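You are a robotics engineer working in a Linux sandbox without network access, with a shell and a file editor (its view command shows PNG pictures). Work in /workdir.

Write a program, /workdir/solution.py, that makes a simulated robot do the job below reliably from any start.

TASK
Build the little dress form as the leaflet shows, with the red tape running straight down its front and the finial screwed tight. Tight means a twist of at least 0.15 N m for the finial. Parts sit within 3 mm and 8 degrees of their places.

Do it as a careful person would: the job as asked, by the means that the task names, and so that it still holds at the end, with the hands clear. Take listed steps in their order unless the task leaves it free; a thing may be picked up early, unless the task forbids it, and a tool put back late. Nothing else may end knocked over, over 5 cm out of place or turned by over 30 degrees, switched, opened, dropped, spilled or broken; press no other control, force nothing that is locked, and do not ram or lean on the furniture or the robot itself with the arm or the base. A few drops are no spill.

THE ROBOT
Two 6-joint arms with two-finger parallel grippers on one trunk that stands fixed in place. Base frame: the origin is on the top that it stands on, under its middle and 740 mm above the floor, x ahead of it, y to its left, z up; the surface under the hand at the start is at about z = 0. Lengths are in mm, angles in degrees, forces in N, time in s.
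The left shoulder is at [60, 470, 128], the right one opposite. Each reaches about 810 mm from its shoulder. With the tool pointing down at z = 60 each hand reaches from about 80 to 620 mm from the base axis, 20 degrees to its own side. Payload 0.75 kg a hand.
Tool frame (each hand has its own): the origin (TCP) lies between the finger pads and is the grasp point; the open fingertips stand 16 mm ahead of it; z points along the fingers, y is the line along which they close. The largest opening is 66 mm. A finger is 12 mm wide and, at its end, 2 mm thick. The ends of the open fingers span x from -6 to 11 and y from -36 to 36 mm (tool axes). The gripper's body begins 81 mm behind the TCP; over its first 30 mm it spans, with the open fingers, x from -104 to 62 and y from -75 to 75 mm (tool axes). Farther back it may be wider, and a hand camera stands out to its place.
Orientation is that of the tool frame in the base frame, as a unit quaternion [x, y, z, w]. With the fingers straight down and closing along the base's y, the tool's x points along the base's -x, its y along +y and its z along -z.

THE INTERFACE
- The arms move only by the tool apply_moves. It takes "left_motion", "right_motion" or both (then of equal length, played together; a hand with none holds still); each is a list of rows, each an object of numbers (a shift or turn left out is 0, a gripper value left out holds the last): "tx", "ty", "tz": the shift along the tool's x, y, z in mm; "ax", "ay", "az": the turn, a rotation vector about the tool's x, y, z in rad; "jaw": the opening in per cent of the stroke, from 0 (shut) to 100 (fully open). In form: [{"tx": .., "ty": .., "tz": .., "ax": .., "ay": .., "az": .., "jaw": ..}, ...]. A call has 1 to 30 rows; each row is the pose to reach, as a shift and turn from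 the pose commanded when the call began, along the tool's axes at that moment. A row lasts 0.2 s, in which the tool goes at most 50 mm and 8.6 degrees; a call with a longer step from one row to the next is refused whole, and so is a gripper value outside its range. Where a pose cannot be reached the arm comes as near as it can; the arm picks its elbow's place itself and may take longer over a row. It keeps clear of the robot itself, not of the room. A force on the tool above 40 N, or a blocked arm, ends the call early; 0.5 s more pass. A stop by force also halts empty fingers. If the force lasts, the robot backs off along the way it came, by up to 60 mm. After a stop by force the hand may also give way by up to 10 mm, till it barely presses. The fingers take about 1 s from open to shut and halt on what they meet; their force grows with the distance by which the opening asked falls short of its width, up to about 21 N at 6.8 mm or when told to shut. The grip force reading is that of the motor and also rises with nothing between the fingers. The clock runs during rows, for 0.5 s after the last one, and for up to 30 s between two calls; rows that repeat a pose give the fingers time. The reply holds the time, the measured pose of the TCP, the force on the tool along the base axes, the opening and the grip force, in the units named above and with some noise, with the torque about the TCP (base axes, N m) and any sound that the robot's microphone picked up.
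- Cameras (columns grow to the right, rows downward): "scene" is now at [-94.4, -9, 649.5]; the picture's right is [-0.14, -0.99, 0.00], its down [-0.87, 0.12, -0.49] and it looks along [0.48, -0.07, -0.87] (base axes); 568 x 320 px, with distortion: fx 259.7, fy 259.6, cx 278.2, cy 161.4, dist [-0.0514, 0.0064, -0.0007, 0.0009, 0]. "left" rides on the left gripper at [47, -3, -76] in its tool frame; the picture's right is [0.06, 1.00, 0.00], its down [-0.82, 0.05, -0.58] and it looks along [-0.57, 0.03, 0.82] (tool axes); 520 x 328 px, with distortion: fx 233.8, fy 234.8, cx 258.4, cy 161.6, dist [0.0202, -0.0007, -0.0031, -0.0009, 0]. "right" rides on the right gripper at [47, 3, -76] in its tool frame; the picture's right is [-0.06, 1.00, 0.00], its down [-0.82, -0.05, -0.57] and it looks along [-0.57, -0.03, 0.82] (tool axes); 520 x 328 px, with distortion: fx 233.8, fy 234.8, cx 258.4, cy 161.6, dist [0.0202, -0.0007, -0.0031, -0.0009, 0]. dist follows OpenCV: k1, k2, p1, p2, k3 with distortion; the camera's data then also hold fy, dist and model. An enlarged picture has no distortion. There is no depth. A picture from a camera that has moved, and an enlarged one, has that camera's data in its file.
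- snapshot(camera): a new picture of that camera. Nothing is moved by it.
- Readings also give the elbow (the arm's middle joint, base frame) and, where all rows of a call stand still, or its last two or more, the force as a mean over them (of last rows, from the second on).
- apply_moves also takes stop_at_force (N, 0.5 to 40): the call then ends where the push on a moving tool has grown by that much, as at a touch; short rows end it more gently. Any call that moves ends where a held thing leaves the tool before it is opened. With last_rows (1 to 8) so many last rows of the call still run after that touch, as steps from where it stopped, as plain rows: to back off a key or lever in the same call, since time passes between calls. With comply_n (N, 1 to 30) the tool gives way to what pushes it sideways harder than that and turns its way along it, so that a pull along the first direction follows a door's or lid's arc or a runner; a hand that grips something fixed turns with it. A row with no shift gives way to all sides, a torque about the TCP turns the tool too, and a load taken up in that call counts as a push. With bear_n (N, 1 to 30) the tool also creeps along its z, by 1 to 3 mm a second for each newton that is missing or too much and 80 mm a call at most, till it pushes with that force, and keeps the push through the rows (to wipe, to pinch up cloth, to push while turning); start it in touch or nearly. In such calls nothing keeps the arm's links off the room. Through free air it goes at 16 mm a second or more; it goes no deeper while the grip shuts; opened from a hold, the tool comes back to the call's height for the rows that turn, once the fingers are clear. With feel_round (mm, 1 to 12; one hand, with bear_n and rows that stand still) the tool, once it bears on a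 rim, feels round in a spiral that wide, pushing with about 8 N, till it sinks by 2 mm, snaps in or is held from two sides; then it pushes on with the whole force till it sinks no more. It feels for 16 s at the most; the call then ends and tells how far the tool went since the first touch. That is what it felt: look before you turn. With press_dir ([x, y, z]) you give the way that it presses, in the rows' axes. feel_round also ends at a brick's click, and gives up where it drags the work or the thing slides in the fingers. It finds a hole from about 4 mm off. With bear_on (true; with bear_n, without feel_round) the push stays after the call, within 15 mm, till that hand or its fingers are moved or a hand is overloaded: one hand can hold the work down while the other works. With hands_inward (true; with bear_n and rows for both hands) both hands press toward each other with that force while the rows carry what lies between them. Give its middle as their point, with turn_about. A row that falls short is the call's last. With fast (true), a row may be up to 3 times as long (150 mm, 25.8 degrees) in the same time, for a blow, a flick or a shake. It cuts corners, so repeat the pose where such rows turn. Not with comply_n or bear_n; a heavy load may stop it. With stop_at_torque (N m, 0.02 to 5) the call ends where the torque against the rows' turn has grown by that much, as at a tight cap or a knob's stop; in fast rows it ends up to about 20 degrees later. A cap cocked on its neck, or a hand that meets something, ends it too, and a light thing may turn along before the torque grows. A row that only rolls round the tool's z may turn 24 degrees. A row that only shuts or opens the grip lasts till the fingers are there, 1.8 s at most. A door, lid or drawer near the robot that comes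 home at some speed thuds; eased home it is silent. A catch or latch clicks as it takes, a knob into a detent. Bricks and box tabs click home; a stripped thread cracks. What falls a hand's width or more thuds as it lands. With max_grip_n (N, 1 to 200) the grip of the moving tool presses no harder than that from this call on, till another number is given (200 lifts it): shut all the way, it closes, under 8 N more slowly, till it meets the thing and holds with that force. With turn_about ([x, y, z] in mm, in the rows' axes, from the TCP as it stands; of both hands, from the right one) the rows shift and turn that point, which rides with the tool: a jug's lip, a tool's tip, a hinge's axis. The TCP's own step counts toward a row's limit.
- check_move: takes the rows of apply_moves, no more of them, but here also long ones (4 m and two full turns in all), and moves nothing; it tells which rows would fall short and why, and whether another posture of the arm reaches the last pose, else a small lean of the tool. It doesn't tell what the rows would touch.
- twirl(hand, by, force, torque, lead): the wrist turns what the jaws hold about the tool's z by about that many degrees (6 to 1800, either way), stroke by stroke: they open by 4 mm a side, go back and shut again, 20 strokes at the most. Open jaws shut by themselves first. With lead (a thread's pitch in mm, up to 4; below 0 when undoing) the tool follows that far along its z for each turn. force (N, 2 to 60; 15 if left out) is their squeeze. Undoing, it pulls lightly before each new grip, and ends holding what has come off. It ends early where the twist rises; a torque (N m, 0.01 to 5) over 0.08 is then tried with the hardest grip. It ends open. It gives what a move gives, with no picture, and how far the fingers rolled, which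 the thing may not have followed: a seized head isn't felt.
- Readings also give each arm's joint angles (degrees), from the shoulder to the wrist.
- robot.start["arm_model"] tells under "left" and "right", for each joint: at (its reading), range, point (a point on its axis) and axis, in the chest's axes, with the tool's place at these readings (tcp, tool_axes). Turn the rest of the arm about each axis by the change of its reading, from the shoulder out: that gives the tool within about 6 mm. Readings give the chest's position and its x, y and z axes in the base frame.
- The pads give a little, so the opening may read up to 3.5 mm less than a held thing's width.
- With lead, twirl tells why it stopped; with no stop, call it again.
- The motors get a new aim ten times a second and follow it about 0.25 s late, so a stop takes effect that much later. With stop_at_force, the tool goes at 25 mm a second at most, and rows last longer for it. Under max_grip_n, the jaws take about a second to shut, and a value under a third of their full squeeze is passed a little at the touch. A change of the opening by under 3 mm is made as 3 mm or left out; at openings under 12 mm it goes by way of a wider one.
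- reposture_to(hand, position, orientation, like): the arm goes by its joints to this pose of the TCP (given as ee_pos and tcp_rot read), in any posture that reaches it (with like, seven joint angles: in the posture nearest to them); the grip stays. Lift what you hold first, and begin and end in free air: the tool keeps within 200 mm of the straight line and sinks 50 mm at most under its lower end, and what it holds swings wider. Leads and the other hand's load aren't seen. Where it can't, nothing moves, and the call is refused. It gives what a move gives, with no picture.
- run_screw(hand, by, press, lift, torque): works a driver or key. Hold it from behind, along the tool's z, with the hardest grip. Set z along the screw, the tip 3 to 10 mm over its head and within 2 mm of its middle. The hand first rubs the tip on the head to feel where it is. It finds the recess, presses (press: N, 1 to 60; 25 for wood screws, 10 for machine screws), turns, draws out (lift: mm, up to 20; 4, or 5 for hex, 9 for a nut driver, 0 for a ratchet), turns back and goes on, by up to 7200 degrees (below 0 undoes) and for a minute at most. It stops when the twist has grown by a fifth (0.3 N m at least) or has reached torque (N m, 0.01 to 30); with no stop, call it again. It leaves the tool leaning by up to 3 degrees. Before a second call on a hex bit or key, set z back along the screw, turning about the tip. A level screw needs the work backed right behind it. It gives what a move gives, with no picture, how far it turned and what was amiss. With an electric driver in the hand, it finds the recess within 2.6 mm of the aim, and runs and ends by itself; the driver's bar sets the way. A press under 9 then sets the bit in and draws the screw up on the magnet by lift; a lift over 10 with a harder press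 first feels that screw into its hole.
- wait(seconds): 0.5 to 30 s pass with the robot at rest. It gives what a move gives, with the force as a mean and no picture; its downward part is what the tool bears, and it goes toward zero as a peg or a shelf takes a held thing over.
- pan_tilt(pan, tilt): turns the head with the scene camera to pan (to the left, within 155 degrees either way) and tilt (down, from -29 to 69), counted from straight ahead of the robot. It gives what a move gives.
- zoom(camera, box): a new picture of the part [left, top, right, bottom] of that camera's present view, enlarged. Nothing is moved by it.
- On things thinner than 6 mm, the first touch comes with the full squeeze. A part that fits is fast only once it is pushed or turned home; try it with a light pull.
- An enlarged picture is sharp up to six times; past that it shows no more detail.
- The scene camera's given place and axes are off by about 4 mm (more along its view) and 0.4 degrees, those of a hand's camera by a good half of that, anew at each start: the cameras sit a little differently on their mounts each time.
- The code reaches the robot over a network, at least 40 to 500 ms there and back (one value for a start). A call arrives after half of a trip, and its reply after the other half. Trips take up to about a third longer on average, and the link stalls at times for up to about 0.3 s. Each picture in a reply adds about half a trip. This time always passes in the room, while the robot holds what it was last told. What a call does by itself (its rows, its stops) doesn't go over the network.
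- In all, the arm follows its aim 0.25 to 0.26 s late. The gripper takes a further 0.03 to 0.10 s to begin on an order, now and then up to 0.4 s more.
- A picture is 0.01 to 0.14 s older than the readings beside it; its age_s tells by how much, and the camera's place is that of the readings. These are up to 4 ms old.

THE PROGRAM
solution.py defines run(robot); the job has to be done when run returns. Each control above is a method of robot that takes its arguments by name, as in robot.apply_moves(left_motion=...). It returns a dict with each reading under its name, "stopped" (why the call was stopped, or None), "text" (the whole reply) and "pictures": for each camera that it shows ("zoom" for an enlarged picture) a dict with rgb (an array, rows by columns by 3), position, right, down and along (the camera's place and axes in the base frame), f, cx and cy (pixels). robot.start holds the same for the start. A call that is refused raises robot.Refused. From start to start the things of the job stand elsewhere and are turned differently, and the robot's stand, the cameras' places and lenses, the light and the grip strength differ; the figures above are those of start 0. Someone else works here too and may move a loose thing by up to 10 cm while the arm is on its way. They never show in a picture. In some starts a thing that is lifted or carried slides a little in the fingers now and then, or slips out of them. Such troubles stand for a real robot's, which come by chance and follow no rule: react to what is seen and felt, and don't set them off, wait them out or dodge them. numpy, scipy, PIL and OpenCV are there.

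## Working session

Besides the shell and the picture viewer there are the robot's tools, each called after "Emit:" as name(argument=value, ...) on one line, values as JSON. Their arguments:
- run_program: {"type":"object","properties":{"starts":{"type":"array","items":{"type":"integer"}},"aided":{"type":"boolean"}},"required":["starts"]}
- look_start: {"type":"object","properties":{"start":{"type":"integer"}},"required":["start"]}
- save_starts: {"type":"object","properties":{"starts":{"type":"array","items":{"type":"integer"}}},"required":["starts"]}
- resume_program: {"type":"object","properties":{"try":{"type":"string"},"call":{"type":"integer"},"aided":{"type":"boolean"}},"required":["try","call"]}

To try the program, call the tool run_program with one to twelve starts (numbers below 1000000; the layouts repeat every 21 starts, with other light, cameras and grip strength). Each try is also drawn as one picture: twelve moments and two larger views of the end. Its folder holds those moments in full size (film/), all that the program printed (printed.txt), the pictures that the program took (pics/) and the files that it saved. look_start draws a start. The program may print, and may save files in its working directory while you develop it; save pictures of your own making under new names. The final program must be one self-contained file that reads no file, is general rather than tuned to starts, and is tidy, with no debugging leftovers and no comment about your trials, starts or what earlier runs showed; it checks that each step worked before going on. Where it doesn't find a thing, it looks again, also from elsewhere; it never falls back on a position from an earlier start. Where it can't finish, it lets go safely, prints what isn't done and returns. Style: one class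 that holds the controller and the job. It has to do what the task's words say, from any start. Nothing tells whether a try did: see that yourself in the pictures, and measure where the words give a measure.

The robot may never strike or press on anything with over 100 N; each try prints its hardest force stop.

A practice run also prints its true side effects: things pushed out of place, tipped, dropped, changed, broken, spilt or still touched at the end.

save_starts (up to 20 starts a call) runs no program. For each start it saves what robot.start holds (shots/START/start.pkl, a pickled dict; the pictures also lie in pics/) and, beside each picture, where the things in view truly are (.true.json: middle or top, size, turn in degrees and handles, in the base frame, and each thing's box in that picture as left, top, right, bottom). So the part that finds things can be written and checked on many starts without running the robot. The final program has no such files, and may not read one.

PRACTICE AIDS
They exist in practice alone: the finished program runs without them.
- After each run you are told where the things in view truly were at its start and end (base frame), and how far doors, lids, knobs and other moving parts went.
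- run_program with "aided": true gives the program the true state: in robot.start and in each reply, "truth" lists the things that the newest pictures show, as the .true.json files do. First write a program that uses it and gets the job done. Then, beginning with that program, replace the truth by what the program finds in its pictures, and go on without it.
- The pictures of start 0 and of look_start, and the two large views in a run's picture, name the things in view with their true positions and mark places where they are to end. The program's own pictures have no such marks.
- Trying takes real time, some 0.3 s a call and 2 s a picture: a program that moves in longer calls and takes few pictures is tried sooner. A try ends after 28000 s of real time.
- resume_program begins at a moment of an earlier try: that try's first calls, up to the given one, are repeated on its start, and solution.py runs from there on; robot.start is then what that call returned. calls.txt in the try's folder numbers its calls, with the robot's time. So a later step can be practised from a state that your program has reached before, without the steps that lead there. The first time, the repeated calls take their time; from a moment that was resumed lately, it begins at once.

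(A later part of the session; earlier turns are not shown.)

```bash
cd /workdir; cat dev/src/c_vision.py
```

```text
def loft(profile, power):
    """Surface points and normals of a solid whose level sections are superellipses."""
    profile = np.array(profile, float)
    rings, cuts = profile[:, :4], profile[:, 4]
    sides = np.diff(rings, axis=0)
    lengths = np.concatenate([[99], np.hypot(sides[:, 0], sides[:, 1]), [99]])
    ways = np.vstack([[0, 1, 1, 0], sides / lengths[1:-1, None], [0, -1, -1, 0]])
    rows, slopes, creases = [], [], []
    for k, ring in enumerate(rings):
        cut = min(cuts[k], lengths[k] / 2, lengths[k + 1] / 2)
        before, after = ways[k], ways[k + 1]
        if k:
            rows += list(np.linspace(rows[-1], ring - cut * before, int(lengths[k] / 2.5) + 2)[1:-1])
            slopes += [before] * (len(rows) - len(slopes))
        if before[:2] @ after[:2] < np.cos(24 * DEG) and cuts[k] < 3:
            creases.append(len(rows) + 2)
        for t in np.linspace(0, 1, 5):
            rows.append(ring - cut * (1 - t) ** 2 * before + cut * t ** 2 * after)
            slopes.append((1 - t) * before + t * after)
    rows, slopes = np.array(rows), np.array(slopes)
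    angle = np.linspace(0, 2 * np.pi, 96 if rings[:, 1].max() > 12 else 48, endpoint=False)
    radius = (abs(np.cos(angle)) ** power + abs(np.sin(angle)) ** power) ** (-1 / power)
    u, v = radius * np.cos(angle), radius * np.sin(angle)
    du, dv = -np.sign(v) * abs(v) ** (power - 1), np.sign(u) * abs(u) ** (power - 1)

    def sweep(table):
        z, a, b, c = table.T[:, :, None]
        return np.stack([a * u, c + b * v, z + 0 * u], -1).reshape(-1, 3)

    points = sweep(rows)
    round_way = np.stack([rows[:, 1:2] * du, rows[:, 2:3] * dv, 0 * rows[:, :1] * u], -1).reshape(-1, 3)
    normals = np.cross(round_way, sweep(slopes))
    index = np.arange(len(points)).reshape(len(rows), -1)
    pairs = np.vstack([np.c_[index[:-1].ravel(), index[1:].ravel()],
                       np.c_[index[1:-1].ravel(), np.roll(index[1:-1], 1, 1).ravel()]])
    return Record(rows=rows, power=power, points=points, round_way=round_way, pairs=pairs,
                  normals=normals / norm(normals, axis=1, keepdims=True),
                  creases=index[creases].ravel(), low=points.min(0), high=points.max(0))


SOLIDS = {name: [loft(*profile) for profile in PROFILES[name]] for name in PARTS}
FINGER = loft(*FINGER_PROFILE)
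BODY_HEIGHT = {name: PROFILES[name][0][0][-1][0] for name in PARTS}
FULL_HEIGHT = {name: SOLIDS[name][-1].high[2] for name in PARTS}


def inside(solid, points, margin):
    """Which points lie deeper in the solid than the margin."""
    z = points[..., 2]
    a, b, c = (np.interp(z, solid.rows[:, 0], solid.rows[:, i]) for i in (1, 2, 3))
    u = abs(points[..., 0]) / np.maximum(a - margin, 0.01)
    v = abs(points[..., 1] - c) / np.maximum(b - margin, 0.01)
    level = (z > solid.low[2] + 0.6 * margin) & (z < solid.high[2] - 0.6 * margin)
    return level & (u ** solid.power + v ** solid.power < 1)


def hidden_by(solid, T, points):
    """Which points, in the camera's frame, the solid at pose T hides."""
    local, eye = carry(inv(T), points), inv(T)[:3, 3]
    ray = (eye - local) / norm(eye - local, axis=1, keepdims=True) + 1e-9
    walls = np.stack([(solid.low - local) / ray, (solid.high - local) / ray])
    near, far = np.maximum(walls.min(0).max(1), 0.8), walls.max(0).min(1)
    hit = far > near
    if hit.any():
        depth = near[hit, None] + (far - near)[hit, None] * np.linspace(0, 1, 24) ** 1.5
        hit[hit] = inside(solid, local[hit, None] + depth[..., None] * ray[hit, None], 0.4).any(1)
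    return hit


# ------------------------------------------------------------------ pictures
def view_of(picture):
    """An undistorted picture with its lens."""
    rgb, f, centre = picture["rgb"], picture["f"], np.array([picture["cx"], picture["cy"]])
    if picture.get("dist") is not None:
        lens = np.array([[f, 0, centre[0]], [0, picture.get("fy", f), centre[1]], [0, 0, 1]])
        plain = np.array([[f, 0, centre[0]], [0, f, centre[1]], [0, 0, 1]])
        maps = cv2.initUndistortRectifyMap(lens, np.array(picture["dist"], float), None, plain,
                                           rgb.shape[1::-1], cv2.CV_32FC1)
        rgb = cv2.remap(rgb, *maps, cv2.INTER_CUBIC, borderMode=cv2.BORDER_REPLICATE)
    return Record(rgb=rgb, image=cv2.GaussianBlur(rgb.astype(np.float32), (0, 0), 0.8), f=f,
                  centre=centre, size=np.array(rgb.shape[1::-1]), edge_maps={},
                  solids=[], balls=np.zeros((0, 4)))


def camera_pose(picture):
    U, _, V = np.linalg.svd(np.c_[picture["right"], picture["down"], picture["along"]])
    return pose(U @ V, picture["position"])


def pixels(view, points):
    return view.centre + view.f * points[..., :2] / np.maximum(points[..., 2:], 1)


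def sample(image, places):
    places = places.astype(np.float32)
    return cv2.remap(image, places[..., 0], places[..., 1], cv2.INTER_LINEAR,
                     borderMode=cv2.BORDER_REPLICATE)


def tones(colours):
    """Brightness and two hues, on scales where equal steps make equally clear edges."""
    r, g, b = np.moveaxis(np.log(colours + 12), -1, 0)
    return np.stack([(r + g + b) / 3, 4 * (r - g), 2 * (b - g)], -1)


def visible(view, name, T, points):
    """Which points of a part at pose T the camera sees, away from where it meets other parts."""
    points = carry(T, points)
    at = pixels(view, points)
    seen = (points[:, 2] > 20) & (at > 4).all(1) & (at < view.size - 5).all(1)
    for solid in SOLIDS[name]:
        seen[seen] = ~hidden_by(solid, T, points[seen])
    for owner, solid, place in view.solids:
        if owner != name and seen.any():
            seen[seen] = ~(hidden_by(solid, place, points[seen])
                           | inside(solid, carry(inv(place), points[seen]), -2.0))
    ray = points / norm(points, axis=1, keepdims=True)
    along = np.clip(ray @ view.balls[:, :3].T, 0, norm(points, axis=1, keepdims=True))
    miss = norm(along[..., None] * ray[:, None] - view.balls[:, :3], axis=2)
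    return seen & (miss > view.balls[:, 3]).all(1)


def outline(view, name, T, gap=4):
    """The visible silhouette and creases of a part at pose T in the camera's frame."""
    eye = inv(T)[:3, 3]
    rims, creases = [], []
    for solid in SOLIDS[name]:
        facing = ((eye - solid.points) * solid.normals).sum(1)
        i, j = solid.pairs[facing[solid.pairs].prod(1) < 0].T
        share = (facing[i] / (facing[i] - facing[j]))[:, None]
        both = np.c_[solid.points, solid.normals]
        rims.append(np.c_[both[i] * (1 - share) + both[j] * share, np.ones(len(i))])
        k = solid.creases[facing[solid.creases] > 0]
        across = np.cross(solid.round_way[k], eye - solid.points[k])
        creases.append(np.c_[solid.points[k], across, np.zeros(len(k))])
    edges = np.vstack(rims + creases)
    edges = edges[visible(view, name, T, edges[:, :3])]
    at = pixels(view, carry(T, edges[:, :3]))
    rim = edges[:, 6] > 0
    apart = rim | (norm(at[:, None] - at[rim], axis=2).min(1, initial=99) > 3)
    keep = np.flatnonzero(apart)[np.unique((at[apart] // gap) @ [1, 4096], return_index=True)[1]]
    points, normals, at = edges[keep, :3], edges[keep, 3:6], at[keep]
    across = (normals @ T[:3, :3].T)[:, :2]
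    length = norm(across, axis=1, keepdims=True) + 1e-9
    scale = view.f / carry(T, points)[:, 2]
    slope = normals * scale[:, None] / length
    return Record(points=points, at=at, across=across / length, rim=rim[keep], scale=scale,
                  jacobian=np.c_[slope, np.cross(points, slope)])


def find_edges(view, edges, reach):
    """For each outline point, the offset and strength of the best edge across it."""
    steps = np.arange(-np.ceil(reach) - 2, np.ceil(reach) + 3)
    line = edges.at[:, None] + steps[:, None] * edges.across[:, None]
    along = (edges.across[:, ::-1] * [1, -1])[:, None]
    colours = sum(sample(view.image, line + k * along) for k in (-1.5, 0, 1.5)) / 3
    shades = tones(colours)
    strength = norm(shades[:, 3:-1] - shades[:, 1:-3], axis=2)
    rise = norm(colours[:, 2:] - colours[:, :-2], axis=2)
    peak = (rise[:, 1:-1] >= rise[:, :-2]) & (rise[:, 1:-1] >= rise[:, 2:])
    score = peak * np.sqrt(np.minimum(strength, 0.6)) * np.exp(-0.75 * (steps[2:-2] / reach) ** 2)
    row, best = np.arange(len(score)), score.argmax(1)
    a, b, c = (rise[row, best + k] for k in range(3))
    offset = steps[2:-2][best] + np.clip(0.5 * (a - c) / np.minimum(a - 2 * b + c, -1e-3), -0.5, 0.5)
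    return offset, strength[row, best] * peak[row, best]


def edge_map(view, blur):
    """Edge strength in eight directions."""
    if blur not in view.edge_maps:
        shades = tones(cv2.GaussianBlur(view.image, (0, 0), blur))
        gx, gy = (cv2.Sobel(shades, -1, *order) * blur / 3 for order in ((1, 0), (0, 1)))
        steep = [norm(gx * np.cos(a) + gy * np.sin(a), axis=2) for a in np.arange(8) * np.pi / 8]
        view.edge_maps[blur] = np.clip(np.array(steep) - np.roll(steep, 4, axis=0), 0, 0.3)
    return view.edge_maps[blur]


def search(view, edges, T, doubt):
    """The pose within the doubt about T that lays the outline best on the picture's edges."""
    random = np.random.default_rng(0)
    root = np.linalg.cholesky(doubt + 1e-12 * np.eye(6))
    some = slice(None, None, max(1, len(edges.points) // 70))
    points = edges.points[some]
    way = np.round(np.arctan2(*edges.across[some].T[::-1]) * 8 / np.pi).astype(int) % 8
    best = np.zeros((1, 6))
    for count, width, blur, keep in ((2500, 1.4, 3.5, 25), (60, 0.3, 2, 6), (100, 0.12, 1.2, 1)):
        draws = np.repeat(best, count, axis=0)
        draws[1:] += width * random.standard_normal(draws[1:].shape)
        steps = draws @ root.T
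        moved = points + steps[:, None, :3] + np.cross(steps[:, None, 3:], points)
        at = np.clip(np.round(pixels(view, carry(T, moved))).astype(int), 0, view.size - 1)
        score = edge_map(view, blur)[way, at[..., 1], at[..., 0]].mean(1)
        best = draws[np.argsort(-score * np.exp(-0.006 * (draws ** 2).sum(1)))[:keep]]
    return T @ nudge(root @ best[0])


def fit_part(view, name, expected, doubt):
    """Fits a part's outline. Gives its pose, that pose's covariance and the share of edges found."""
    T, edges = expected, outline(view, name, expected)
    if len(edges.points) < 20:
        return None
    if ((edges.jacobian @ doubt) * edges.jacobian).sum(1).mean() > 2.0 ** 2:
        T = search(view, edges, T, doubt)
    prior = np.zeros((7, 7))
    prior[:6, :6] = inv(doubt + spread(0.3, 0.3, 0.3, 0.3))
    prior[6, 6] = 0.15 ** -2
    for reach in (5, 3.5, 2.5, 2.5):
        edges = outline(view, name, T)
        if len(edges.points) < 20:
            return None
        offset, strength = find_edges(view, edges, reach)
        # The seventh unknown is a swelling of the silhouette; neighbouring points err together.
        J = np.c_[edges.jacobian, edges.scale * edges.rim]
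        noise = np.square(np.where(edges.rim, 0.15, 0.4) * edges.scale) + 0.25 ** 2
        trust = np.clip((strength - 0.04) / 0.12, 0, 1) * min(0.3, 25 / len(J)) / noise
        step, drawn = np.zeros(7), np.append(between(expected, T), 0)
        for share in (1, 0.7, 0.5, 0.4):
            weight = trust / (1 + ((offset - J @ step) / (reach * share)) ** 2) ** 2
            information = J.T @ (weight[:, None] * J)
            step = np.linalg.solve(information + prior, J.T @ (weight * offset) - prior @ drawn)
        T = T @ nudge(step[:6])
    found = (abs(offset - J @ step) < np.maximum(1.0, 0.4 * edges.scale)) & (strength > 0.06)
    # The pictures' own verdict, with the pull of the expected pose taken out again.
    loose = prior.copy()
    loose[:6, :6] = inv(spread(20, 20, 20, 20))
    covariance = inv(information + loose)
    free = covariance @ (J.T @ (weight * offset) - information @ step)
    return Record(pose=T, measured=T @ nudge(free[:6]), covariance=covariance[:6, :6], edges=edges,
                  share=np.average(found, weights=np.where(edges.rim, 1, 0.3)), count=int(found.sum()))


# ------------------------------------------------------------------ finding things by their colour
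def materials(view):
    """Masks of what each pixel shows, judged against the green of the table."""
    r, g, b = np.moveaxis(np.log(view.image + 4), -1, 0)
    shades = np.stack([g, r - g, b - g], -1)
    greenness = shades[..., 1] + 0.5 * shades[..., 2]
    lit = (view.image[..., 1] > 50) & (shades[..., 1] < np.percentile(shades[..., 1], 40))
    table = lit & (greenness <= np.percentile(greenness[lit], 60)) if lit.any() else ~lit
    light, red, blue = np.moveaxis(shades - np.median(shades[table], axis=0), -1, 0)
    warm = (red > 0.115) & (red - 1.2 * blue > 0.14)
    other = ~warm & ((red > 0.115) | (red + blue > 0.14))
    return Record(light=light, red=red, warm=warm, iron=other & (light < -0.35),
                  paper=other & (light > -0.2), table=~warm & ~other, tape=red > 0.62)


def silhouette(view, name, T, shrink=1):
    mask = np.zeros(view.size[::-1] // shrink, np.uint8)
    for solid in SOLIDS[name]:
        rings = solid.points.reshape(len(solid.rows), -1, 3)[:, ::3]
        rings = np.concatenate([rings[:-1:3], rings[-1:]])
        at = np.clip(((pixels(view, carry(T, rings)) + 0.5) / shrink - 0.5) * 8, -3e4, 3e4).astype(np.int32)
        for k in range(len(at) - 1):
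            cv2.fillConvexPoly(mask, cv2.convexHull(at[k:k + 2].reshape(-1, 2)), 1, shift=3)
    return mask


def grown(mask, by):
    by = 2 * int(round(by)) + 1
    return cv2.dilate(mask.astype(np.uint8), cv2.getStructuringElement(cv2.MORPH_ELLIPSE, (by, by))) > 0


def on_level(view, camera, at, height):
    """Where the rays through pixels meet a level."""
    flat = (np.array(at, float) - view.centre) / view.f
    ray = np.concatenate([flat, np.ones_like(flat[..., :1])], -1) @ camera[:3, :3].T
    return camera[:3, 3] + ray * (height - camera[2, 3]) / np.minimum(ray[..., 2:], -1e-3)


def middle_of(name):
    return np.array([0, 0, BODY_HEIGHT[name] / 2])


def resting_poses(name):
    """The ways in which a part can lie on the table, upright first, each with its middle over the origin."""
    points = np.vstack([solid.points[::2] for solid in SOLIDS[name]]) - middle_of(name)
    k = np.arange(1500) + 0.5
    z = k / 750 - 1
    downs = np.c_[np.sqrt(1 - z * z) * np.cos(2.39996 * k), np.sqrt(1 - z * z) * np.sin(2.39996 * k), z]
    heights = (downs @ points.T).max(1)
    found = [np.array([0, 0, -1.0])]
    for i in np.argsort(heights):
        if heights[i] <= heights[downs @ downs[i] > np.cos(12 * DEG)].min():
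            alike = [np.arccos(np.clip(down @ downs[i], -1, 1)) for down in found]
            if name in ROUND:
                alike = [abs(np.arccos(down[2]) - np.arccos(downs[i, 2])) for down in found]
            if min(alike) > 25 * DEG:
                found.append(downs[i])
    poses = []
    for down in found:
        T = turn(1, np.pi - np.arccos(down[2])) @ turn(2, -np.arctan2(down[1], down[0]))
        poses.append(shift(z=(points @ down).max()) @ T @ shift(*-middle_of(name)))
    return poses


def match_part(view, camera, stuff, name, point, poses, known):
    """The poses among these, shifted near a point, whose silhouettes cover the part's colour best."""
    shrink, size = 3, tuple(view.size // 3)
    own = (stuff.warm | stuff.iron if name == "foot" else stuff.warm) & ~known
    own, hidden = (cv2.resize(mask[:size[1] * 3, :size[0] * 3].astype(np.float32), size,
                              interpolation=cv2.INTER_AREA) for mask in (own, known))
    scale = view.f / norm(point - camera[:3, 3]) / shrink
    slack = int(14 * scale) + 1
    covered, own = (np.pad(mask, slack) for mask in (own + 0.6 * hidden, own))
    found = []
    for T in poses:
        middle = carry(T, middle_of(name))
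        at = pixels(view, carry(inv(camera), point))
        T = shift(*on_level(view, camera, at, middle[2]) - middle) @ T
        inner = silhouette(view, name, inv(camera) @ T, shrink)
        band = grown(inner, 6 * scale) & (inner == 0)
        overlap = cv2.matchTemplate(covered, inner.astype(np.float32), cv2.TM_CCORR)
        overlap /= inner.sum() + 1 + cv2.matchTemplate(own, band.astype(np.float32), cv2.TM_CCORR)
        _, score, _, best = cv2.minMaxLoc(overlap)
        moved = on_level(view, camera, [at, at + shrink * (np.array(best) - slack)], middle[2])
        found.append((score, shift(*moved[1] - moved[0]) @ T))
    return sorted(found, key=lambda entry: -entry[0])


def likeness(view, stuff, name, fit, known):
    """How well a fitted part agrees with the picture in edges, area and shade: 0 to 1."""
    inner = silhouette(view, name, fit.pose) > 0
    own = stuff.warm | stuff.iron if name == "foot" else stuff.warm
    band = grown(inner, 6 * fit.edges.scale.mean()) & ~inner & ~known
    inner &= ~known
    if not inner.any():
        return 0.0
    overlap = (own & inner).sum() / (inner.sum() + (own & band).sum())
    around = grown(inner, 20 * fit.edges.scale.mean()) & stuff.table
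    light = np.median(stuff.light[inner]) - (np.median(stuff.light[around]) if around.any() else 0)
    shade = light < -0.2 if name in DARK else light > -0.35
    return overlap * fit.share * (1 if shade else 0.5)


def tape_sides(view, stuff, name, T):
    """The share of red along the middle of a section's front and of its back; None where unseen."""
    rows = SOLIDS[name][0].rows
    rows = rows[(rows[:, 0] > 3) & (rows[:, 0] < BODY_HEIGHT[name] - 3)]
    scale = view.f / T[2, 3]
    red = cv2.dilate(stuff.red, np.ones((int(2 * scale) * 2 + 1,) * 2))
    shares = []
    for side in (-1, 1):
        line = np.c_[0 * rows[:, 0], rows[:, 3] + side * rows[:, 2], rows[:, 0]]
        normal = np.gradient(line, axis=0) @ [[0, 0, 0], [0, 0, -side], [0, side, 0]]
        eye = inv(T)[:3, 3] - line
        facing = (normal * eye).sum(1) > 0.2 * norm(normal, axis=1) * norm(eye, axis=1)
        line = line[facing & visible(view, name, T, line)]
        at = pixels(view, carry(T, line))
        clear = len(line) > 4 and norm(at[0] - at[-1]) > 8 and 4 * scale * abs(np.cos(np.arctan2(*eye[0, :2]))) > 2.5
        shares.append(np.mean(sample(red, at[None]) > 0.5) if clear else None)
    return shares


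def blobs(view, camera, stuff, known):
    """Places on the table where something of a part's colour lies."""
    count, labels, stats, centres = cv2.connectedComponentsWithStats((stuff.warm & ~known).astype(np.uint8))
    found = []
    for k in range(1, count):
        point = on_level(view, camera, centres[k], 18)
        area = stats[k, cv2.CC_STAT_AREA] * (norm(point - camera[:3, 3]) / view.f) ** 2
        if 90 < area < 16000 and abs(point[:2]).max() < 600:
            ring = grown(labels == k, 4) & ~grown(labels == k, 1)
            if stuff.table[ring].mean() > 0.25 or (stuff.iron | known)[ring].mean() > 0.8:
                found.append((-stuff.table[ring].mean() - stuff.iron[ring].mean() / 2, point))
    return [point for _, point in sorted(found, key=lambda entry: entry[0])]


def find_leaflet(view, camera, stuff):
    """The pose of the leaflet's lower edge, with the print facing -y, or None."""
    up = np.array([0, np.sin(LEAFLET_LEAN), np.cos(LEAFLET_LEAN)])
    half, gap = LEAFLET_WIDTH / 2, 7
    pairs = [((x, 0, 0) + gap * up, (x, -gap, 0)) for x in np.linspace(20 - half, half - 20, 14)]
    pairs += [((side * (half - gap), 0, 0) + rise * up, (side * (half + gap), 0, 0) + rise * up)
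              for side in (-1, 1) for rise in (12, 28, 44, 60)]
    bright = ((stuff.light > 0.05) & ~stuff.table).astype(np.float32)
    maps = [np.pad(cv2.GaussianBlur(mask, (0, 0), 1.0), 1) for mask in (bright, stuff.table.astype(np.float32))]
    rim = np.argwhere(grown(stuff.table, 1) & cv2.morphologyEx(bright, cv2.MORPH_OPEN, np.ones((3, 3))).astype(bool))
    places = on_level(view, camera, rim[::3, ::-1], 0)
    tries = np.array([(x, y, a) for x, y, _ in places[abs(places).max(1) < 650] for a in np.arange(90) * 4 * DEG])
    if not len(tries):
        return None
    for _ in range(2):
        points = np.einsum("nij,pkj->npki", spin(2, tries[:, 2]), np.array(pairs))
        points[..., :2] += tries[:, None, None, :2]
        at = np.clip(np.round(pixels(view, carry(inv(camera), points))).astype(int) + 1, 0, view.size + 1)
        score = (maps[0][at[..., 0, 1], at[..., 0, 0]] * maps[1][at[..., 1, 1], at[..., 1, 0]])
        score = score[:, :14].mean(1) * (0.3 + 0.7 * score[:, 14:].mean(1))
        best = tries[score.argmax()]
        tries = best + np.random.default_rng(0).normal(0, (5, 5, 1.5 * DEG), (1500, 3))
    return shift(*best[:2]) @ turn(2, best[2]) if score.max() > 0.33 else None
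```

```bash
cd /workdir; cat dev/src/d_room.py dev/src/e_core.py
```

```text
# ------------------------------------------------------------------ room for the arm
# The arm is a set of balls (x, y, z, radius) on its links; obstacles are upright prisms with
# rounded corners (pose of the middle, half sizes of the flat core, corner radius, half height).
UPPER_BALLS = np.array([(0, 0, 130, 36), (0, 0, 200, 36), (10, 0, 270, 42), (60, 0, 300, 45)], float)
FORE_BALLS = np.array([(0, 0, 60, 36), (0, 0, 115, 34), (0, 0, 170, 38), (0, 0, 220, 50),
                       (0, 0, 260, 50), (0, 0, 300, 44)], float)
HAND_BALLS = np.array([(0, 0, -158, 40), (0, 0, -118, 36), (0, 28, -93, 31), (0, -28, -93, 31),
                       (0, 55, -93, 31), (0, -55, -93, 31), (-48, 0, -115, 26), (-80, 0, -112, 34),
                       (47, 0, -86, 18)], float)
FINGER_BALLS = np.array([(3, 1, 11, 6), (3, 2, 2, 8), (3, 4, -10, 11), (3, 7, -28, 16),
                         (3, 12, -54, 23)], float)
REACH_OF_ROOM = 660
HEAD_AXIS = -160
BODY_BALLS = len(UPPER_BALLS) + len(FORE_BALLS) + len(HAND_BALLS)


def prism(T, core, radius, half_height):
    return Record(into=inv(T), size=np.array([*core, radius, half_height], float))


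def pillar(x, y, radius, height):
    return prism(shift(x, y, height / 2), (0, 0), radius, height / 2)


def part_prisms(name, T):
    found = []
    for solid in SOLIDS[name]:
        a, b, h = (solid.high - solid.low) / 2
        found.append(prism(T @ shift(*(solid.high + solid.low) / 2), (a - min(a, b), 0), b, h))
    return found


def part_balls(name):
    """Balls that fill a carried part, in its own frame."""
    a, b, _ = SOLIDS[name][0].high
    radius = min(b, BODY_HEIGHT[name] / 2, 12)
    around = np.linspace(0, 2 * np.pi, 8, endpoint=False)
    return np.array([((a - radius) * np.cos(t), (b - radius) * np.sin(t), z, radius + 2)
                     for t in around for z in {radius, BODY_HEIGHT[name] - radius}])


def stand_prisms(shoulders):
    """The head's post and the arms' pedestals."""
    found = [pillar(0, 0, 52, 45), pillar(0, 0, 35, 100),
             prism(shift(-80, 0, 370) @ turn(1, -16.5 * DEG), (0, 0), 20, 300)]
    for x, y, _ in shoulders:
        found += [pillar(x, y, 125, 34), pillar(x, y, 105, 88),
                  prism(shift(x - 130, y, 40), (60, 35), 25, 40)]
    return found


def leaflet_prisms(T):
    sheet = T @ turn(0, -LEAFLET_LEAN) @ shift(z=LEAFLET_LENGTH / 2)
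    half = LEAFLET_WIDTH / 2
    return [prism(sheet, (half, 0), 8, LEAFLET_LENGTH / 2), prism(T @ shift(0, 150, 130), (half, 40), 8, 130),
            prism(T @ shift(0, 90, 50), (half, 35), 8, 50)]


def gaps(balls, prisms):
    """Distance of each ball from the nearest prism."""
    into, size = np.array([p.into for p in prisms]), np.array([p.size for p in prisms])
    local = abs(np.einsum("pij,...j->...pi", into[:, :3, :3], balls[..., :3]) + into[:, :3, 3])
    side = norm(np.maximum(local[..., :2] - size[:, :2], 0), axis=-1) - size[:, 2]
    top = local[..., 2] - size[:, 3]
    distance = np.hypot(np.maximum(side, 0), np.maximum(top, 0)) + np.minimum(np.maximum(side, top), 0)
    return distance.min(-1) - balls[..., 3]


def tool_turn(azimuth, lean):
    """Fingers down, the camera looking toward the azimuth, then leaning that way."""
    return turn(2, azimuth) @ turn(1, -lean) @ FINGERS_DOWN


# ------------------------------------------------------------------ the job
# The filter's state. An arm: joint offsets, pedestal pose, camera mount, passing error of the
# tool. The scene camera: mount, passing error. A part: its step from a stored pose.
SLOTS = {"left": np.arange(24), "right": np.arange(24, 48), "scene": np.arange(48, 60)}
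SLOTS.update({name: np.arange(6) + 60 + 6 * k for k, name in enumerate(PARTS)})
PASSING = {"left": spread(0.7, 0.7, 0.2, 0.2), "right": spread(0.7, 0.7, 0.2, 0.2),
           "scene": spread(0.3, 0.3, 0.06, 0.06)}
PLAY = np.array([0.14, 0.7, 0.3, 0.15, 0.2, 0.2]) * DEG
ROW_KEYS = ("tx", "ty", "tz", "ax", "ay", "az")
SIGHT = 18 * DEG
TIP = np.array([2.9, 0, 16.5])
LEANS = (0, 10, -10, 20, -20, 30, -30)


class Setback(Exception):
    """A step did not work out."""


class DressFormBuilder:
    def __init__(self, robot):
        self.robot = robot
        start = robot.start
        chest = pose(np.array(start["chest axes"]).T, start["chest position"])
        self.arms = {}
        self.x = np.zeros(60 + 6 * len(PARTS))
        self.P = np.zeros((len(self.x), len(self.x)))
        for hand in HANDS:
            shoulder = carry(chest, np.array(start["arm_model"][hand]["point"][1]))
            self.arms[hand] = Record(shoulder=shoulder, calibrated=False, load=None, q=None)
            offsets = np.diag(np.square(np.array([1.2, 0.7, 0.7, 3.5, 3.5, 3.5]) * DEG))
            for k, block in enumerate((offsets, spread(7, 5, 0.5, 0.5), spread(1.8, 1.8, 0.3, 0.3),
                                       PASSING[hand])):
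                self.loosen(SLOTS[hand][6 * k:6 * k + 6], block)
        self.loosen(SLOTS["scene"][:6], spread(3.5, 6, 0.35, 0.35))
        self.loosen(SLOTS["scene"][6:], PASSING["scene"])
        self.read(start)
        for hand, arm in self.arms.items():
            arm.mount = inv(forward(arm.shoulder, arm.q)) @ camera_pose(start["pictures"][hand])
            self.resume(hand)
        self.head = camera_pose(start["pictures"]["scene"])
        self.scene_lens = start["pictures"]["scene"]
        self.stored = {}
        self.stack = []
        self.furniture = stand_prisms([arm.shoulder for arm in self.arms.values()])
        self.random = np.random.default_rng(0)

    # -------------------------------------------------------------- what is believed
    def read(self, reply):
        self.reply = reply
        for hand, arm in self.arms.items():
            T = pose(quaternion_matrix(reply[hand + "_tcp_rot"]), reply[hand + "_ee_pos"])
            q = backward(arm.shoulder, T)
            if arm.q is not None and abs(q - arm.q).max() > 0.1 * DEG:
                self.forget_passing(hand, np.exp(-norm(q - arm.q) / (60 * DEG)))
            arm.q, arm.opening = q, reply[hand + "_opening"]
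        return reply

    def loosen(self, slots, covariance):
        self.P[np.ix_(slots, slots)] += covariance

    def forget_passing(self, name, kept):
        slots = SLOTS[name][-6:]
        self.x[slots] *= kept
        self.P[slots] *= kept
        self.P[:, slots] *= kept
        self.loosen(slots, (1 - kept ** 2) * PASSING[name])

    def pedestal(self, hand, x):
        return shift(*self.arms[hand].shoulder) @ nudge(x[SLOTS[hand][6:12]])

    def tool(self, hand, x=None, q=None):
        """The true pose of a tool, at its present joint readings or at others."""
        x = self.x if x is None else x
        q = (self.arms[hand].q if q is None else q) + x[SLOTS[hand][:6]]
        return self.pedestal(hand, x) @ forward(np.zeros(3), q) @ nudge(x[SLOTS[hand][18:]])

    def posture(self, hand, T):
        """The joint readings at which a tool truly has pose T."""
        errors = self.x[SLOTS[hand]]
        bare = inv(self.pedestal(hand, self.x)) @ T @ inv(nudge(errors[18:]))
        return backward(np.zeros(3), bare) - errors[:6]

    def camera(self, name, x=None):
        x = self.x if x is None else x
        if name == "scene":
            return self.head @ nudge(x[SLOTS[name][:6]] + x[SLOTS[name][6:]])
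        return self.tool(name, x) @ self.arms[name].mount @ nudge(x[SLOTS[name][12:18]])

    def holder(self, name):
        return next((hand for hand in HANDS if self.arms[hand].load == name), None)

    def grip_pose(self, name, x=None):
        """A part's pose in the tool that holds it, else in the base frame."""
        return self.stored[name] @ nudge((self.x if x is None else x)[SLOTS[name]])

    def place(self, name, x=None):
        T, hand = self.grip_pose(name, x), self.holder(name)
        return T if hand is None else self.tool(hand, x) @ T

    def slopes(self, function, x, names):
        """A function of the state and its derivatives by the errors of the named things."""
        names = set(names) | {self.holder(name) for name in names} - {None}
        value = function(x)
        J = np.zeros((len(value), len(x)))
        for i in np.concatenate([SLOTS[name] for name in names]):
            size = 0.1 if self.P[i, i] > 0.02 else 1e-3
            moved = x.copy()
            moved[i] += size
            J[:, i] = (function(moved) - value) / size
        return value, J

    def learn(self, misfit, names, noise, limit=np.inf):
        """Takes in a measurement whose misfit should be nil, unless it is too surprising."""
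        x = self.x
        for _ in range(4):
            value, J = self.slopes(misfit, x, names)
            news = -value - J @ (self.x - x)
            weight = inv(J @ self.P @ J.T + noise)
            gain = self.P @ J.T @ weight
            x, last = self.x + gain @ news, x
            if abs(x - last)[SLOTS[names[0]][3:6]].max() < 0.3 * DEG:
                break
        surprise = news @ weight @ news
        if surprise < limit:
            rest = np.eye(len(x)) - gain @ J
            self.P = rest @ self.P @ rest.T + gain @ noise @ gain.T + np.diag((0.02 * (x - self.x)) ** 2)
            self.x = x
        return surprise

    def assume(self, name, T, doubt):
        """Starts afresh with a part at pose T."""
        slots = SLOTS[name]
        self.stored[name] = T
        self.x[slots] = self.P[slots] = self.P[:, slots] = 0
        self.loosen(slots, doubt)

    def rebase(self, name, function, names):
        """Gives a part the pose that a function of the state yields, with its doubt carried over."""
        T = function(self.x)
        F = np.eye(len(self.x))
        F[SLOTS[name]] = self.slopes(lambda x: between(T, function(x)), self.x, names)[1]
        self.stored[name], self.x[SLOTS[name]], self.P = T, 0, F @ self.P @ F.T

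    # -------------------------------------------------------------- looking
    def finger_poses(self, hand):
        half = self.arms[hand].opening / 2
        return [self.tool(hand) @ shift(3, 0, 0) @ turn(2, side) @ shift(0, half, 0) for side in (0, np.pi)]

    def take(self, camera, box=None):
        if box is None:
            picture = self.robot.snapshot(camera=camera)["pictures"][camera]
        else:
            picture = self.robot.zoom(camera=camera, box=[int(round(b)) for b in box])["pictures"]["zoom"]
        if camera == "scene":
            self.head = camera_pose(picture)
            self.forget_passing("scene", 0.5)
        view = view_of(picture)
        view.camera = camera
        return view

    def furnish(self, view):
        """Enters in a view what may hide things from its camera."""
        into = inv(self.camera(view.camera))
        view.solids = [(name, solid, into @ self.place(name)) for name in self.stored for solid in SOLIDS[name]]
        view.solids += [(None, FINGER, into @ T) for hand in HANDS for T in self.finger_poses(hand)]
        balls = np.vstack([self.balls(hand, self.arms[hand].q)[:BODY_BALLS]
                           for hand in HANDS if hand != view.camera])
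        view.balls = np.c_[carry(into, balls[:, :3]), 0.9 * balls[:, 3]]

    def measure(self, view, name, least=0.55):
        """Fits a part in a view and learns from it: True if found, False if not, None if out of sight."""
        def relative(x):
            return inv(self.camera(view.camera, x)) @ self.place(name, x)

        expected, names = relative(self.x), (view.camera, name)
        at = pixels(view, expected[:3, 3])
        if expected[2, 3] < 30 or (abs(at - view.size / 2) > view.size).any():
            return None
        self.furnish(view)
        J = self.slopes(lambda x: between(expected, relative(x)), self.x, names)[1]
        fit = fit_part(view, name, expected, J @ self.P @ J.T)
        if fit is None:
            return None
        fit.surprise = np.inf
        if fit.share > least and fit.count >= 15:
            fit.surprise = self.learn(lambda x: between(fit.measured, relative(x)), names,
                                      fit.covariance + spread(0.08, 0.08, 0.1, 0.1), limit=30)
        self.note(view, name, fit)
        return bool(fit.surprise < 30)

    def note(self, view, name, fit):
        pass

    def look(self, camera, names, box=None):
        view = self.take(camera, box)
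        return {name: self.measure(view, name) for name in names}

    def scene_box(self, point, width):
        """The part of the scene picture that shows so many mm round a point, or None."""
        lens = self.scene_lens
        local = carry(inv(self.camera("scene")), np.array(point, float))
        flat = local[:2] / max(local[2], 1)
        k1, k2 = lens.get("dist", (0, 0))[:2]
        at = [lens["cx"], lens["cy"]] + lens["f"] * flat * (1 + k1 * flat @ flat + k2 * (flat @ flat) ** 2)
        size = np.array(lens["rgb"].shape[1::-1])
        half = size / size[1] * np.clip(lens["f"] * width / 2 / max(local[2], 1), size[1] / 12, size[1] / 2)
        if local[2] < 1 or (abs(at - size / 2) > size / 2 - half[1] / 2).any():
            return None
        at = np.clip(at, half, size - half)
        return [*(at - half), *(at + half)]

    def turn_head(self, point):
        away = np.array(point, float) - self.head[:3, 3]
        pan = np.arctan2(point[1], point[0] - HEAD_AXIS) / DEG
        tilt = np.arctan2(-away[2], np.hypot(away[0], away[1])) / DEG
        self.aim_head(pan, tilt)

    def aim_head(self, pan, tilt):
        self.read(self.robot.pan_tilt(pan=float(np.clip(pan, -150, 150)), tilt=float(np.clip(tilt, 0, 68))))
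        return self.take("scene")

    def look_from_head(self, point, width, names):
        if self.scene_box(point, width) is None:
            self.turn_head(point)
        return self.look("scene", names, self.scene_box(point, width))

    # -------------------------------------------------------------- room and routes
    def balls(self, hand, q, opening=None, load=None):
        """The arm as balls in the base frame, for one or many postures; load is (part, grip pose)."""
        half = (self.arms[hand].opening if opening is None else opening) / 2
        finger = FINGER_BALLS + [0, half, 0, 0]
        on_tool = [HAND_BALLS, finger, finger * [1, -1, 1, 1]]
        if load:
            filling = part_balls(load[0])
            on_tool.append(np.c_[carry(load[1], filling[:, :3]), filling[:, 3]])
        found = []
        frames = links(np.zeros(3), q + self.x[SLOTS[hand][:6]])
        for (axes, origin), balls in zip(frames, (UPPER_BALLS, FORE_BALLS, np.vstack(on_tool))):
            centres = np.einsum("...ij,bj->...bi", axes, balls[:, :3]) + origin[..., None, :]
            centres = carry(self.pedestal(hand, self.x), centres)
            found.append(np.concatenate([centres, balls[:, 3:] + 0 * centres[..., :1]], -1))
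        return np.concatenate(found, -2)

    def obstacles(self, hand, ignore=()):
        other = HANDS[hand == "left"]
        found = self.furniture + [prism(shift(*ball[:3]), (0, 0), ball[3] + 10, ball[3] + 10)
                                  for ball in self.balls(other, self.arms[other].q)[1::2]]
        for name in self.stored:
            if name not in ignore and self.holder(name) != hand:
                found += part_prisms(name, self.place(name))
        return found

    def room(self, hand, q, prisms, opening=None, load=None, table=0.0):
        """The least gap round the arm in each posture; the table counts as so much lower."""
        balls = self.balls(hand, q, opening, load)
        over_table = balls[..., 2] - balls[..., 3] + table
        from_walls = REACH_OF_ROOM - abs(balls[..., :2]).max(-1) - balls[..., 3]
        upper, gripper = balls[..., :len(UPPER_BALLS), None, :], balls[..., None, BODY_BALLS - len(HAND_BALLS):, :]
        folded = norm(upper[..., :3] - gripper[..., :3], axis=-1) - upper[..., 3] - gripper[..., 3]
        return np.minimum(np.min([gaps(balls, prisms), over_table, from_walls], axis=(0, -1)),
                          folded.min((-1, -2)) - 10)

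    def load_of(self, hand):
        name = self.arms[hand].load
        return name and (name, self.grip_pose(name))

    def route(self, hand, goal):
        """Postures that lead to the goal by straight runs of the joints, clear of everything."""
        arm, prisms, load = self.arms[hand], self.obstacles(hand), self.load_of(hand)
        margin = 20 if arm.calibrated else 45
        ends = np.array([arm.q, goal])
        end_room = np.minimum(self.room(hand, ends, prisms, load=load) - 1.5, margin)
        end_places = links(arm.shoulder, ends)[2][1]

        def free(a, b):
            run = np.linspace(a, b, int(abs(b - a).max() / (1.5 * DEG)) + 2)
            away = norm(links(arm.shoulder, run)[2][1][:, None] - end_places, axis=2)
            needed = np.minimum(margin, (end_room + 0.2 * away).min(1))
            return (self.room(hand, run, prisms, load=load) >= needed).all()

        if free(*ends):
            return [goal]
        nodes = list(ends)
        for q in ends:
            nodes += [self.posture(hand, shift(z=up) @ self.tool(hand, q=q)) for up in (30, 70, 130, 200)]
        for _ in range(150):
            q = ends[0] + self.random.uniform(-0.2, 1.2, 6) * (ends[1] - ends[0])
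            q = q + self.random.normal(0, 15 * DEG, 6) * [1, 1, 1, 0.3, 0, 2]
            q[4] = np.pi - q[1] - q[2] + self.random.uniform(-30, 10) * DEG
            nodes.append(q)
        nodes = np.array(nodes)
        usable = self.room(hand, nodes, prisms, load=load) >= margin
        nodes = nodes[(usable & [within_limits(q) for q in nodes]) | (np.arange(len(nodes)) < 2)]
        cost = norm((nodes[:, None] - nodes) * [1.5, 1.5, 1, 0.5, 0.5, 0.3], axis=2) + 0.1
        checked = set()
        for _ in range(400):
            length, parents = dijkstra(cost, indices=1, return_predecessors=True)
            if np.isinf(length[0]):
                break
            path = [0]
            while path[-1] != 1:
                path.append(parents[path[-1]])
            for leg in zip(path, path[1:]):
                if leg not in checked and not free(nodes[leg[0]], nodes[leg[1]]):
                    cost[leg] = cost[leg[::-1]] = np.inf
                    break
                checked.add(leg)
            else:
                return list(nodes[path[1:]])
        raise Setback("there is no free way for the arm")

    # -------------------------------------------------------------- moving
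    def rows(self, hand, commands):
        arm = self.arms[hand]
        origin = forward(arm.shoulder, arm.command)
        return [dict(zip(ROW_KEYS, between(origin, forward(arm.shoulder, q)).tolist())) for q in commands]

    def accepts(self, hand, postures):
        """Whether the robot itself would go through these postures."""
        arm = self.arms[hand]
        lead = (arm.ahead + arm.behind) / 2
        rows = self.rows(hand, [q + lead for q in postures])
        return "short" not in self.robot.check_move(**{hand + "_motion": rows})["text"]

    def resume(self, hand):
        """Takes up the command again from where the arm has come to rest."""
        arm = self.arms[hand]
        arm.command, arm.ahead, arm.behind = arm.q.copy(), PLAY.copy(), -PLAY

    def send(self, hand, commands, jaw=None, **options):
        """Plays joint commands as rows."""
        arm, rows = self.arms[hand], self.rows(hand, commands)
        if jaw is not None:
            rows = [dict(row, jaw=float(np.clip(jaw / 0.66, 0, 100))) for row in rows]
        reply = self.read(self.robot.apply_moves(**{hand + "_motion": rows}, **options))
        arm.command = commands[-1]
        if reply["stopped"] or "short" in reply["text"]:
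            self.resume(hand)
            raise Setback(f"the {hand} arm did not get through: {reply['stopped'] or 'it fell short'}")

    def run_joints(self, hand, run, pace, in_air=True):
        """Follows close-set postures, the command leading each joint by the play of its friction."""
        arm = self.arms[hand]
        before, commands = arm.q, []
        lead, turning_point = arm.command - arm.q, arm.q
        for q in run:
            going = abs(q - turning_point) > 0.02 * DEG
            way = np.sign(q - turning_point) * going
            lead = np.where(way > 0, arm.ahead, np.where(way < 0, arm.behind, lead))
            turning_point = np.where(going, q, turning_point)
            commands.append(q + lead)
        rows = paced(arm.shoulder, np.array([arm.command] + commands), pace)
        for first in range(0, len(rows), 30):
            self.send(hand, rows[first:first + 30])
        if in_air:
            lead, moved, far = arm.command - arm.q, arm.q - before, norm(run[-1] - before) > 8 * DEG
            news = np.where(way > 0, lead - arm.ahead, lead - arm.behind) * (way != 0)
            if far:
                arm.ahead, arm.behind = arm.ahead + news, arm.behind + news
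                middle = (arm.ahead + arm.behind) / 2
                arm.ahead, arm.behind = middle + PLAY, middle - PLAY
            else:
                stuck = (way != 0) & (abs(moved) < 0.03 * DEG)
                news = np.where(stuck, news + 0.1 * way * PLAY, 0.6 * news)
                arm.ahead, arm.behind = arm.ahead + news * (way > 0), arm.behind + news * (way < 0)
                arm.behind = np.minimum(arm.behind, arm.ahead)

    def travel(self, hand, goal):
        for q in self.route(hand, goal):
            self.run_joints(hand, np.linspace(self.arms[hand].q, q, 60)[1:], 30 if self.arms[hand].load else 42)

    def glide(self, hand, T, pace=8, in_air=True):
        """Moves the tool straight to pose T."""
        origin = self.tool(hand)
        step = between(origin, T)
        run = np.array([self.posture(hand, origin @ nudge(share * step)) for share in np.linspace(0, 1, 21)[1:]])
        if not within_limits(run[-1], -3 * DEG):
            raise Setback("a pose is out of reach")
        self.run_joints(hand, run, pace, in_air)

    def settle(self, hand, T, point, sideways=0.5, upward=1.0, tries=8):
        """Trims the tool to pose T, judged at a point that rides with it; the stiff shoulder rests if it can."""
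        arm = self.arms[hand]
        weights = np.array([1, 1, sideways / upward, 0.5 / DEG, 0.5 / DEG, 0.7 / DEG])

        def error(q):
            now = self.tool(hand, q=q)
            return np.append(carry(now, point) - carry(T, point), step_of(now @ inv(T))[3:])

        for _ in range(tries):
            off = error(arm.q)
            if norm(off[:2]) < sideways and abs(off[2]) < upward and norm(off[3:]) < max(1.0, sideways) * DEG:
                return True
            step = self.posture(hand, T) - arm.q
            if abs(step[1]) < 0.3 * DEG:
                J = np.array([error(arm.q + 1e-3 * unit) - off for unit in np.eye(6)]).T / 1e-3
                J[:, 1] = 0
                step = -np.linalg.lstsq(weights[:, None] * J, weights * off, rcond=None)[0]
            self.run_joints(hand, [arm.q + step], 6)
        return False

    def set_jaws(self, hand, opening, **options):
        self.send(hand, [self.arms[hand].command] * 2, jaw=opening, **options)

    def eye_pose(self, hand, point, distance, azimuth, slant):
        """The tool pose whose camera sees the point ahead of the fingers, so far off the vertical."""
        sight = np.array([-np.sin(SIGHT), 0, np.cos(SIGHT)])
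        spot = self.arms[hand].mount[:3, 3] + distance * sight
        return shift(*point) @ tool_turn(azimuth, slant - SIGHT) @ shift(*-spot)
```

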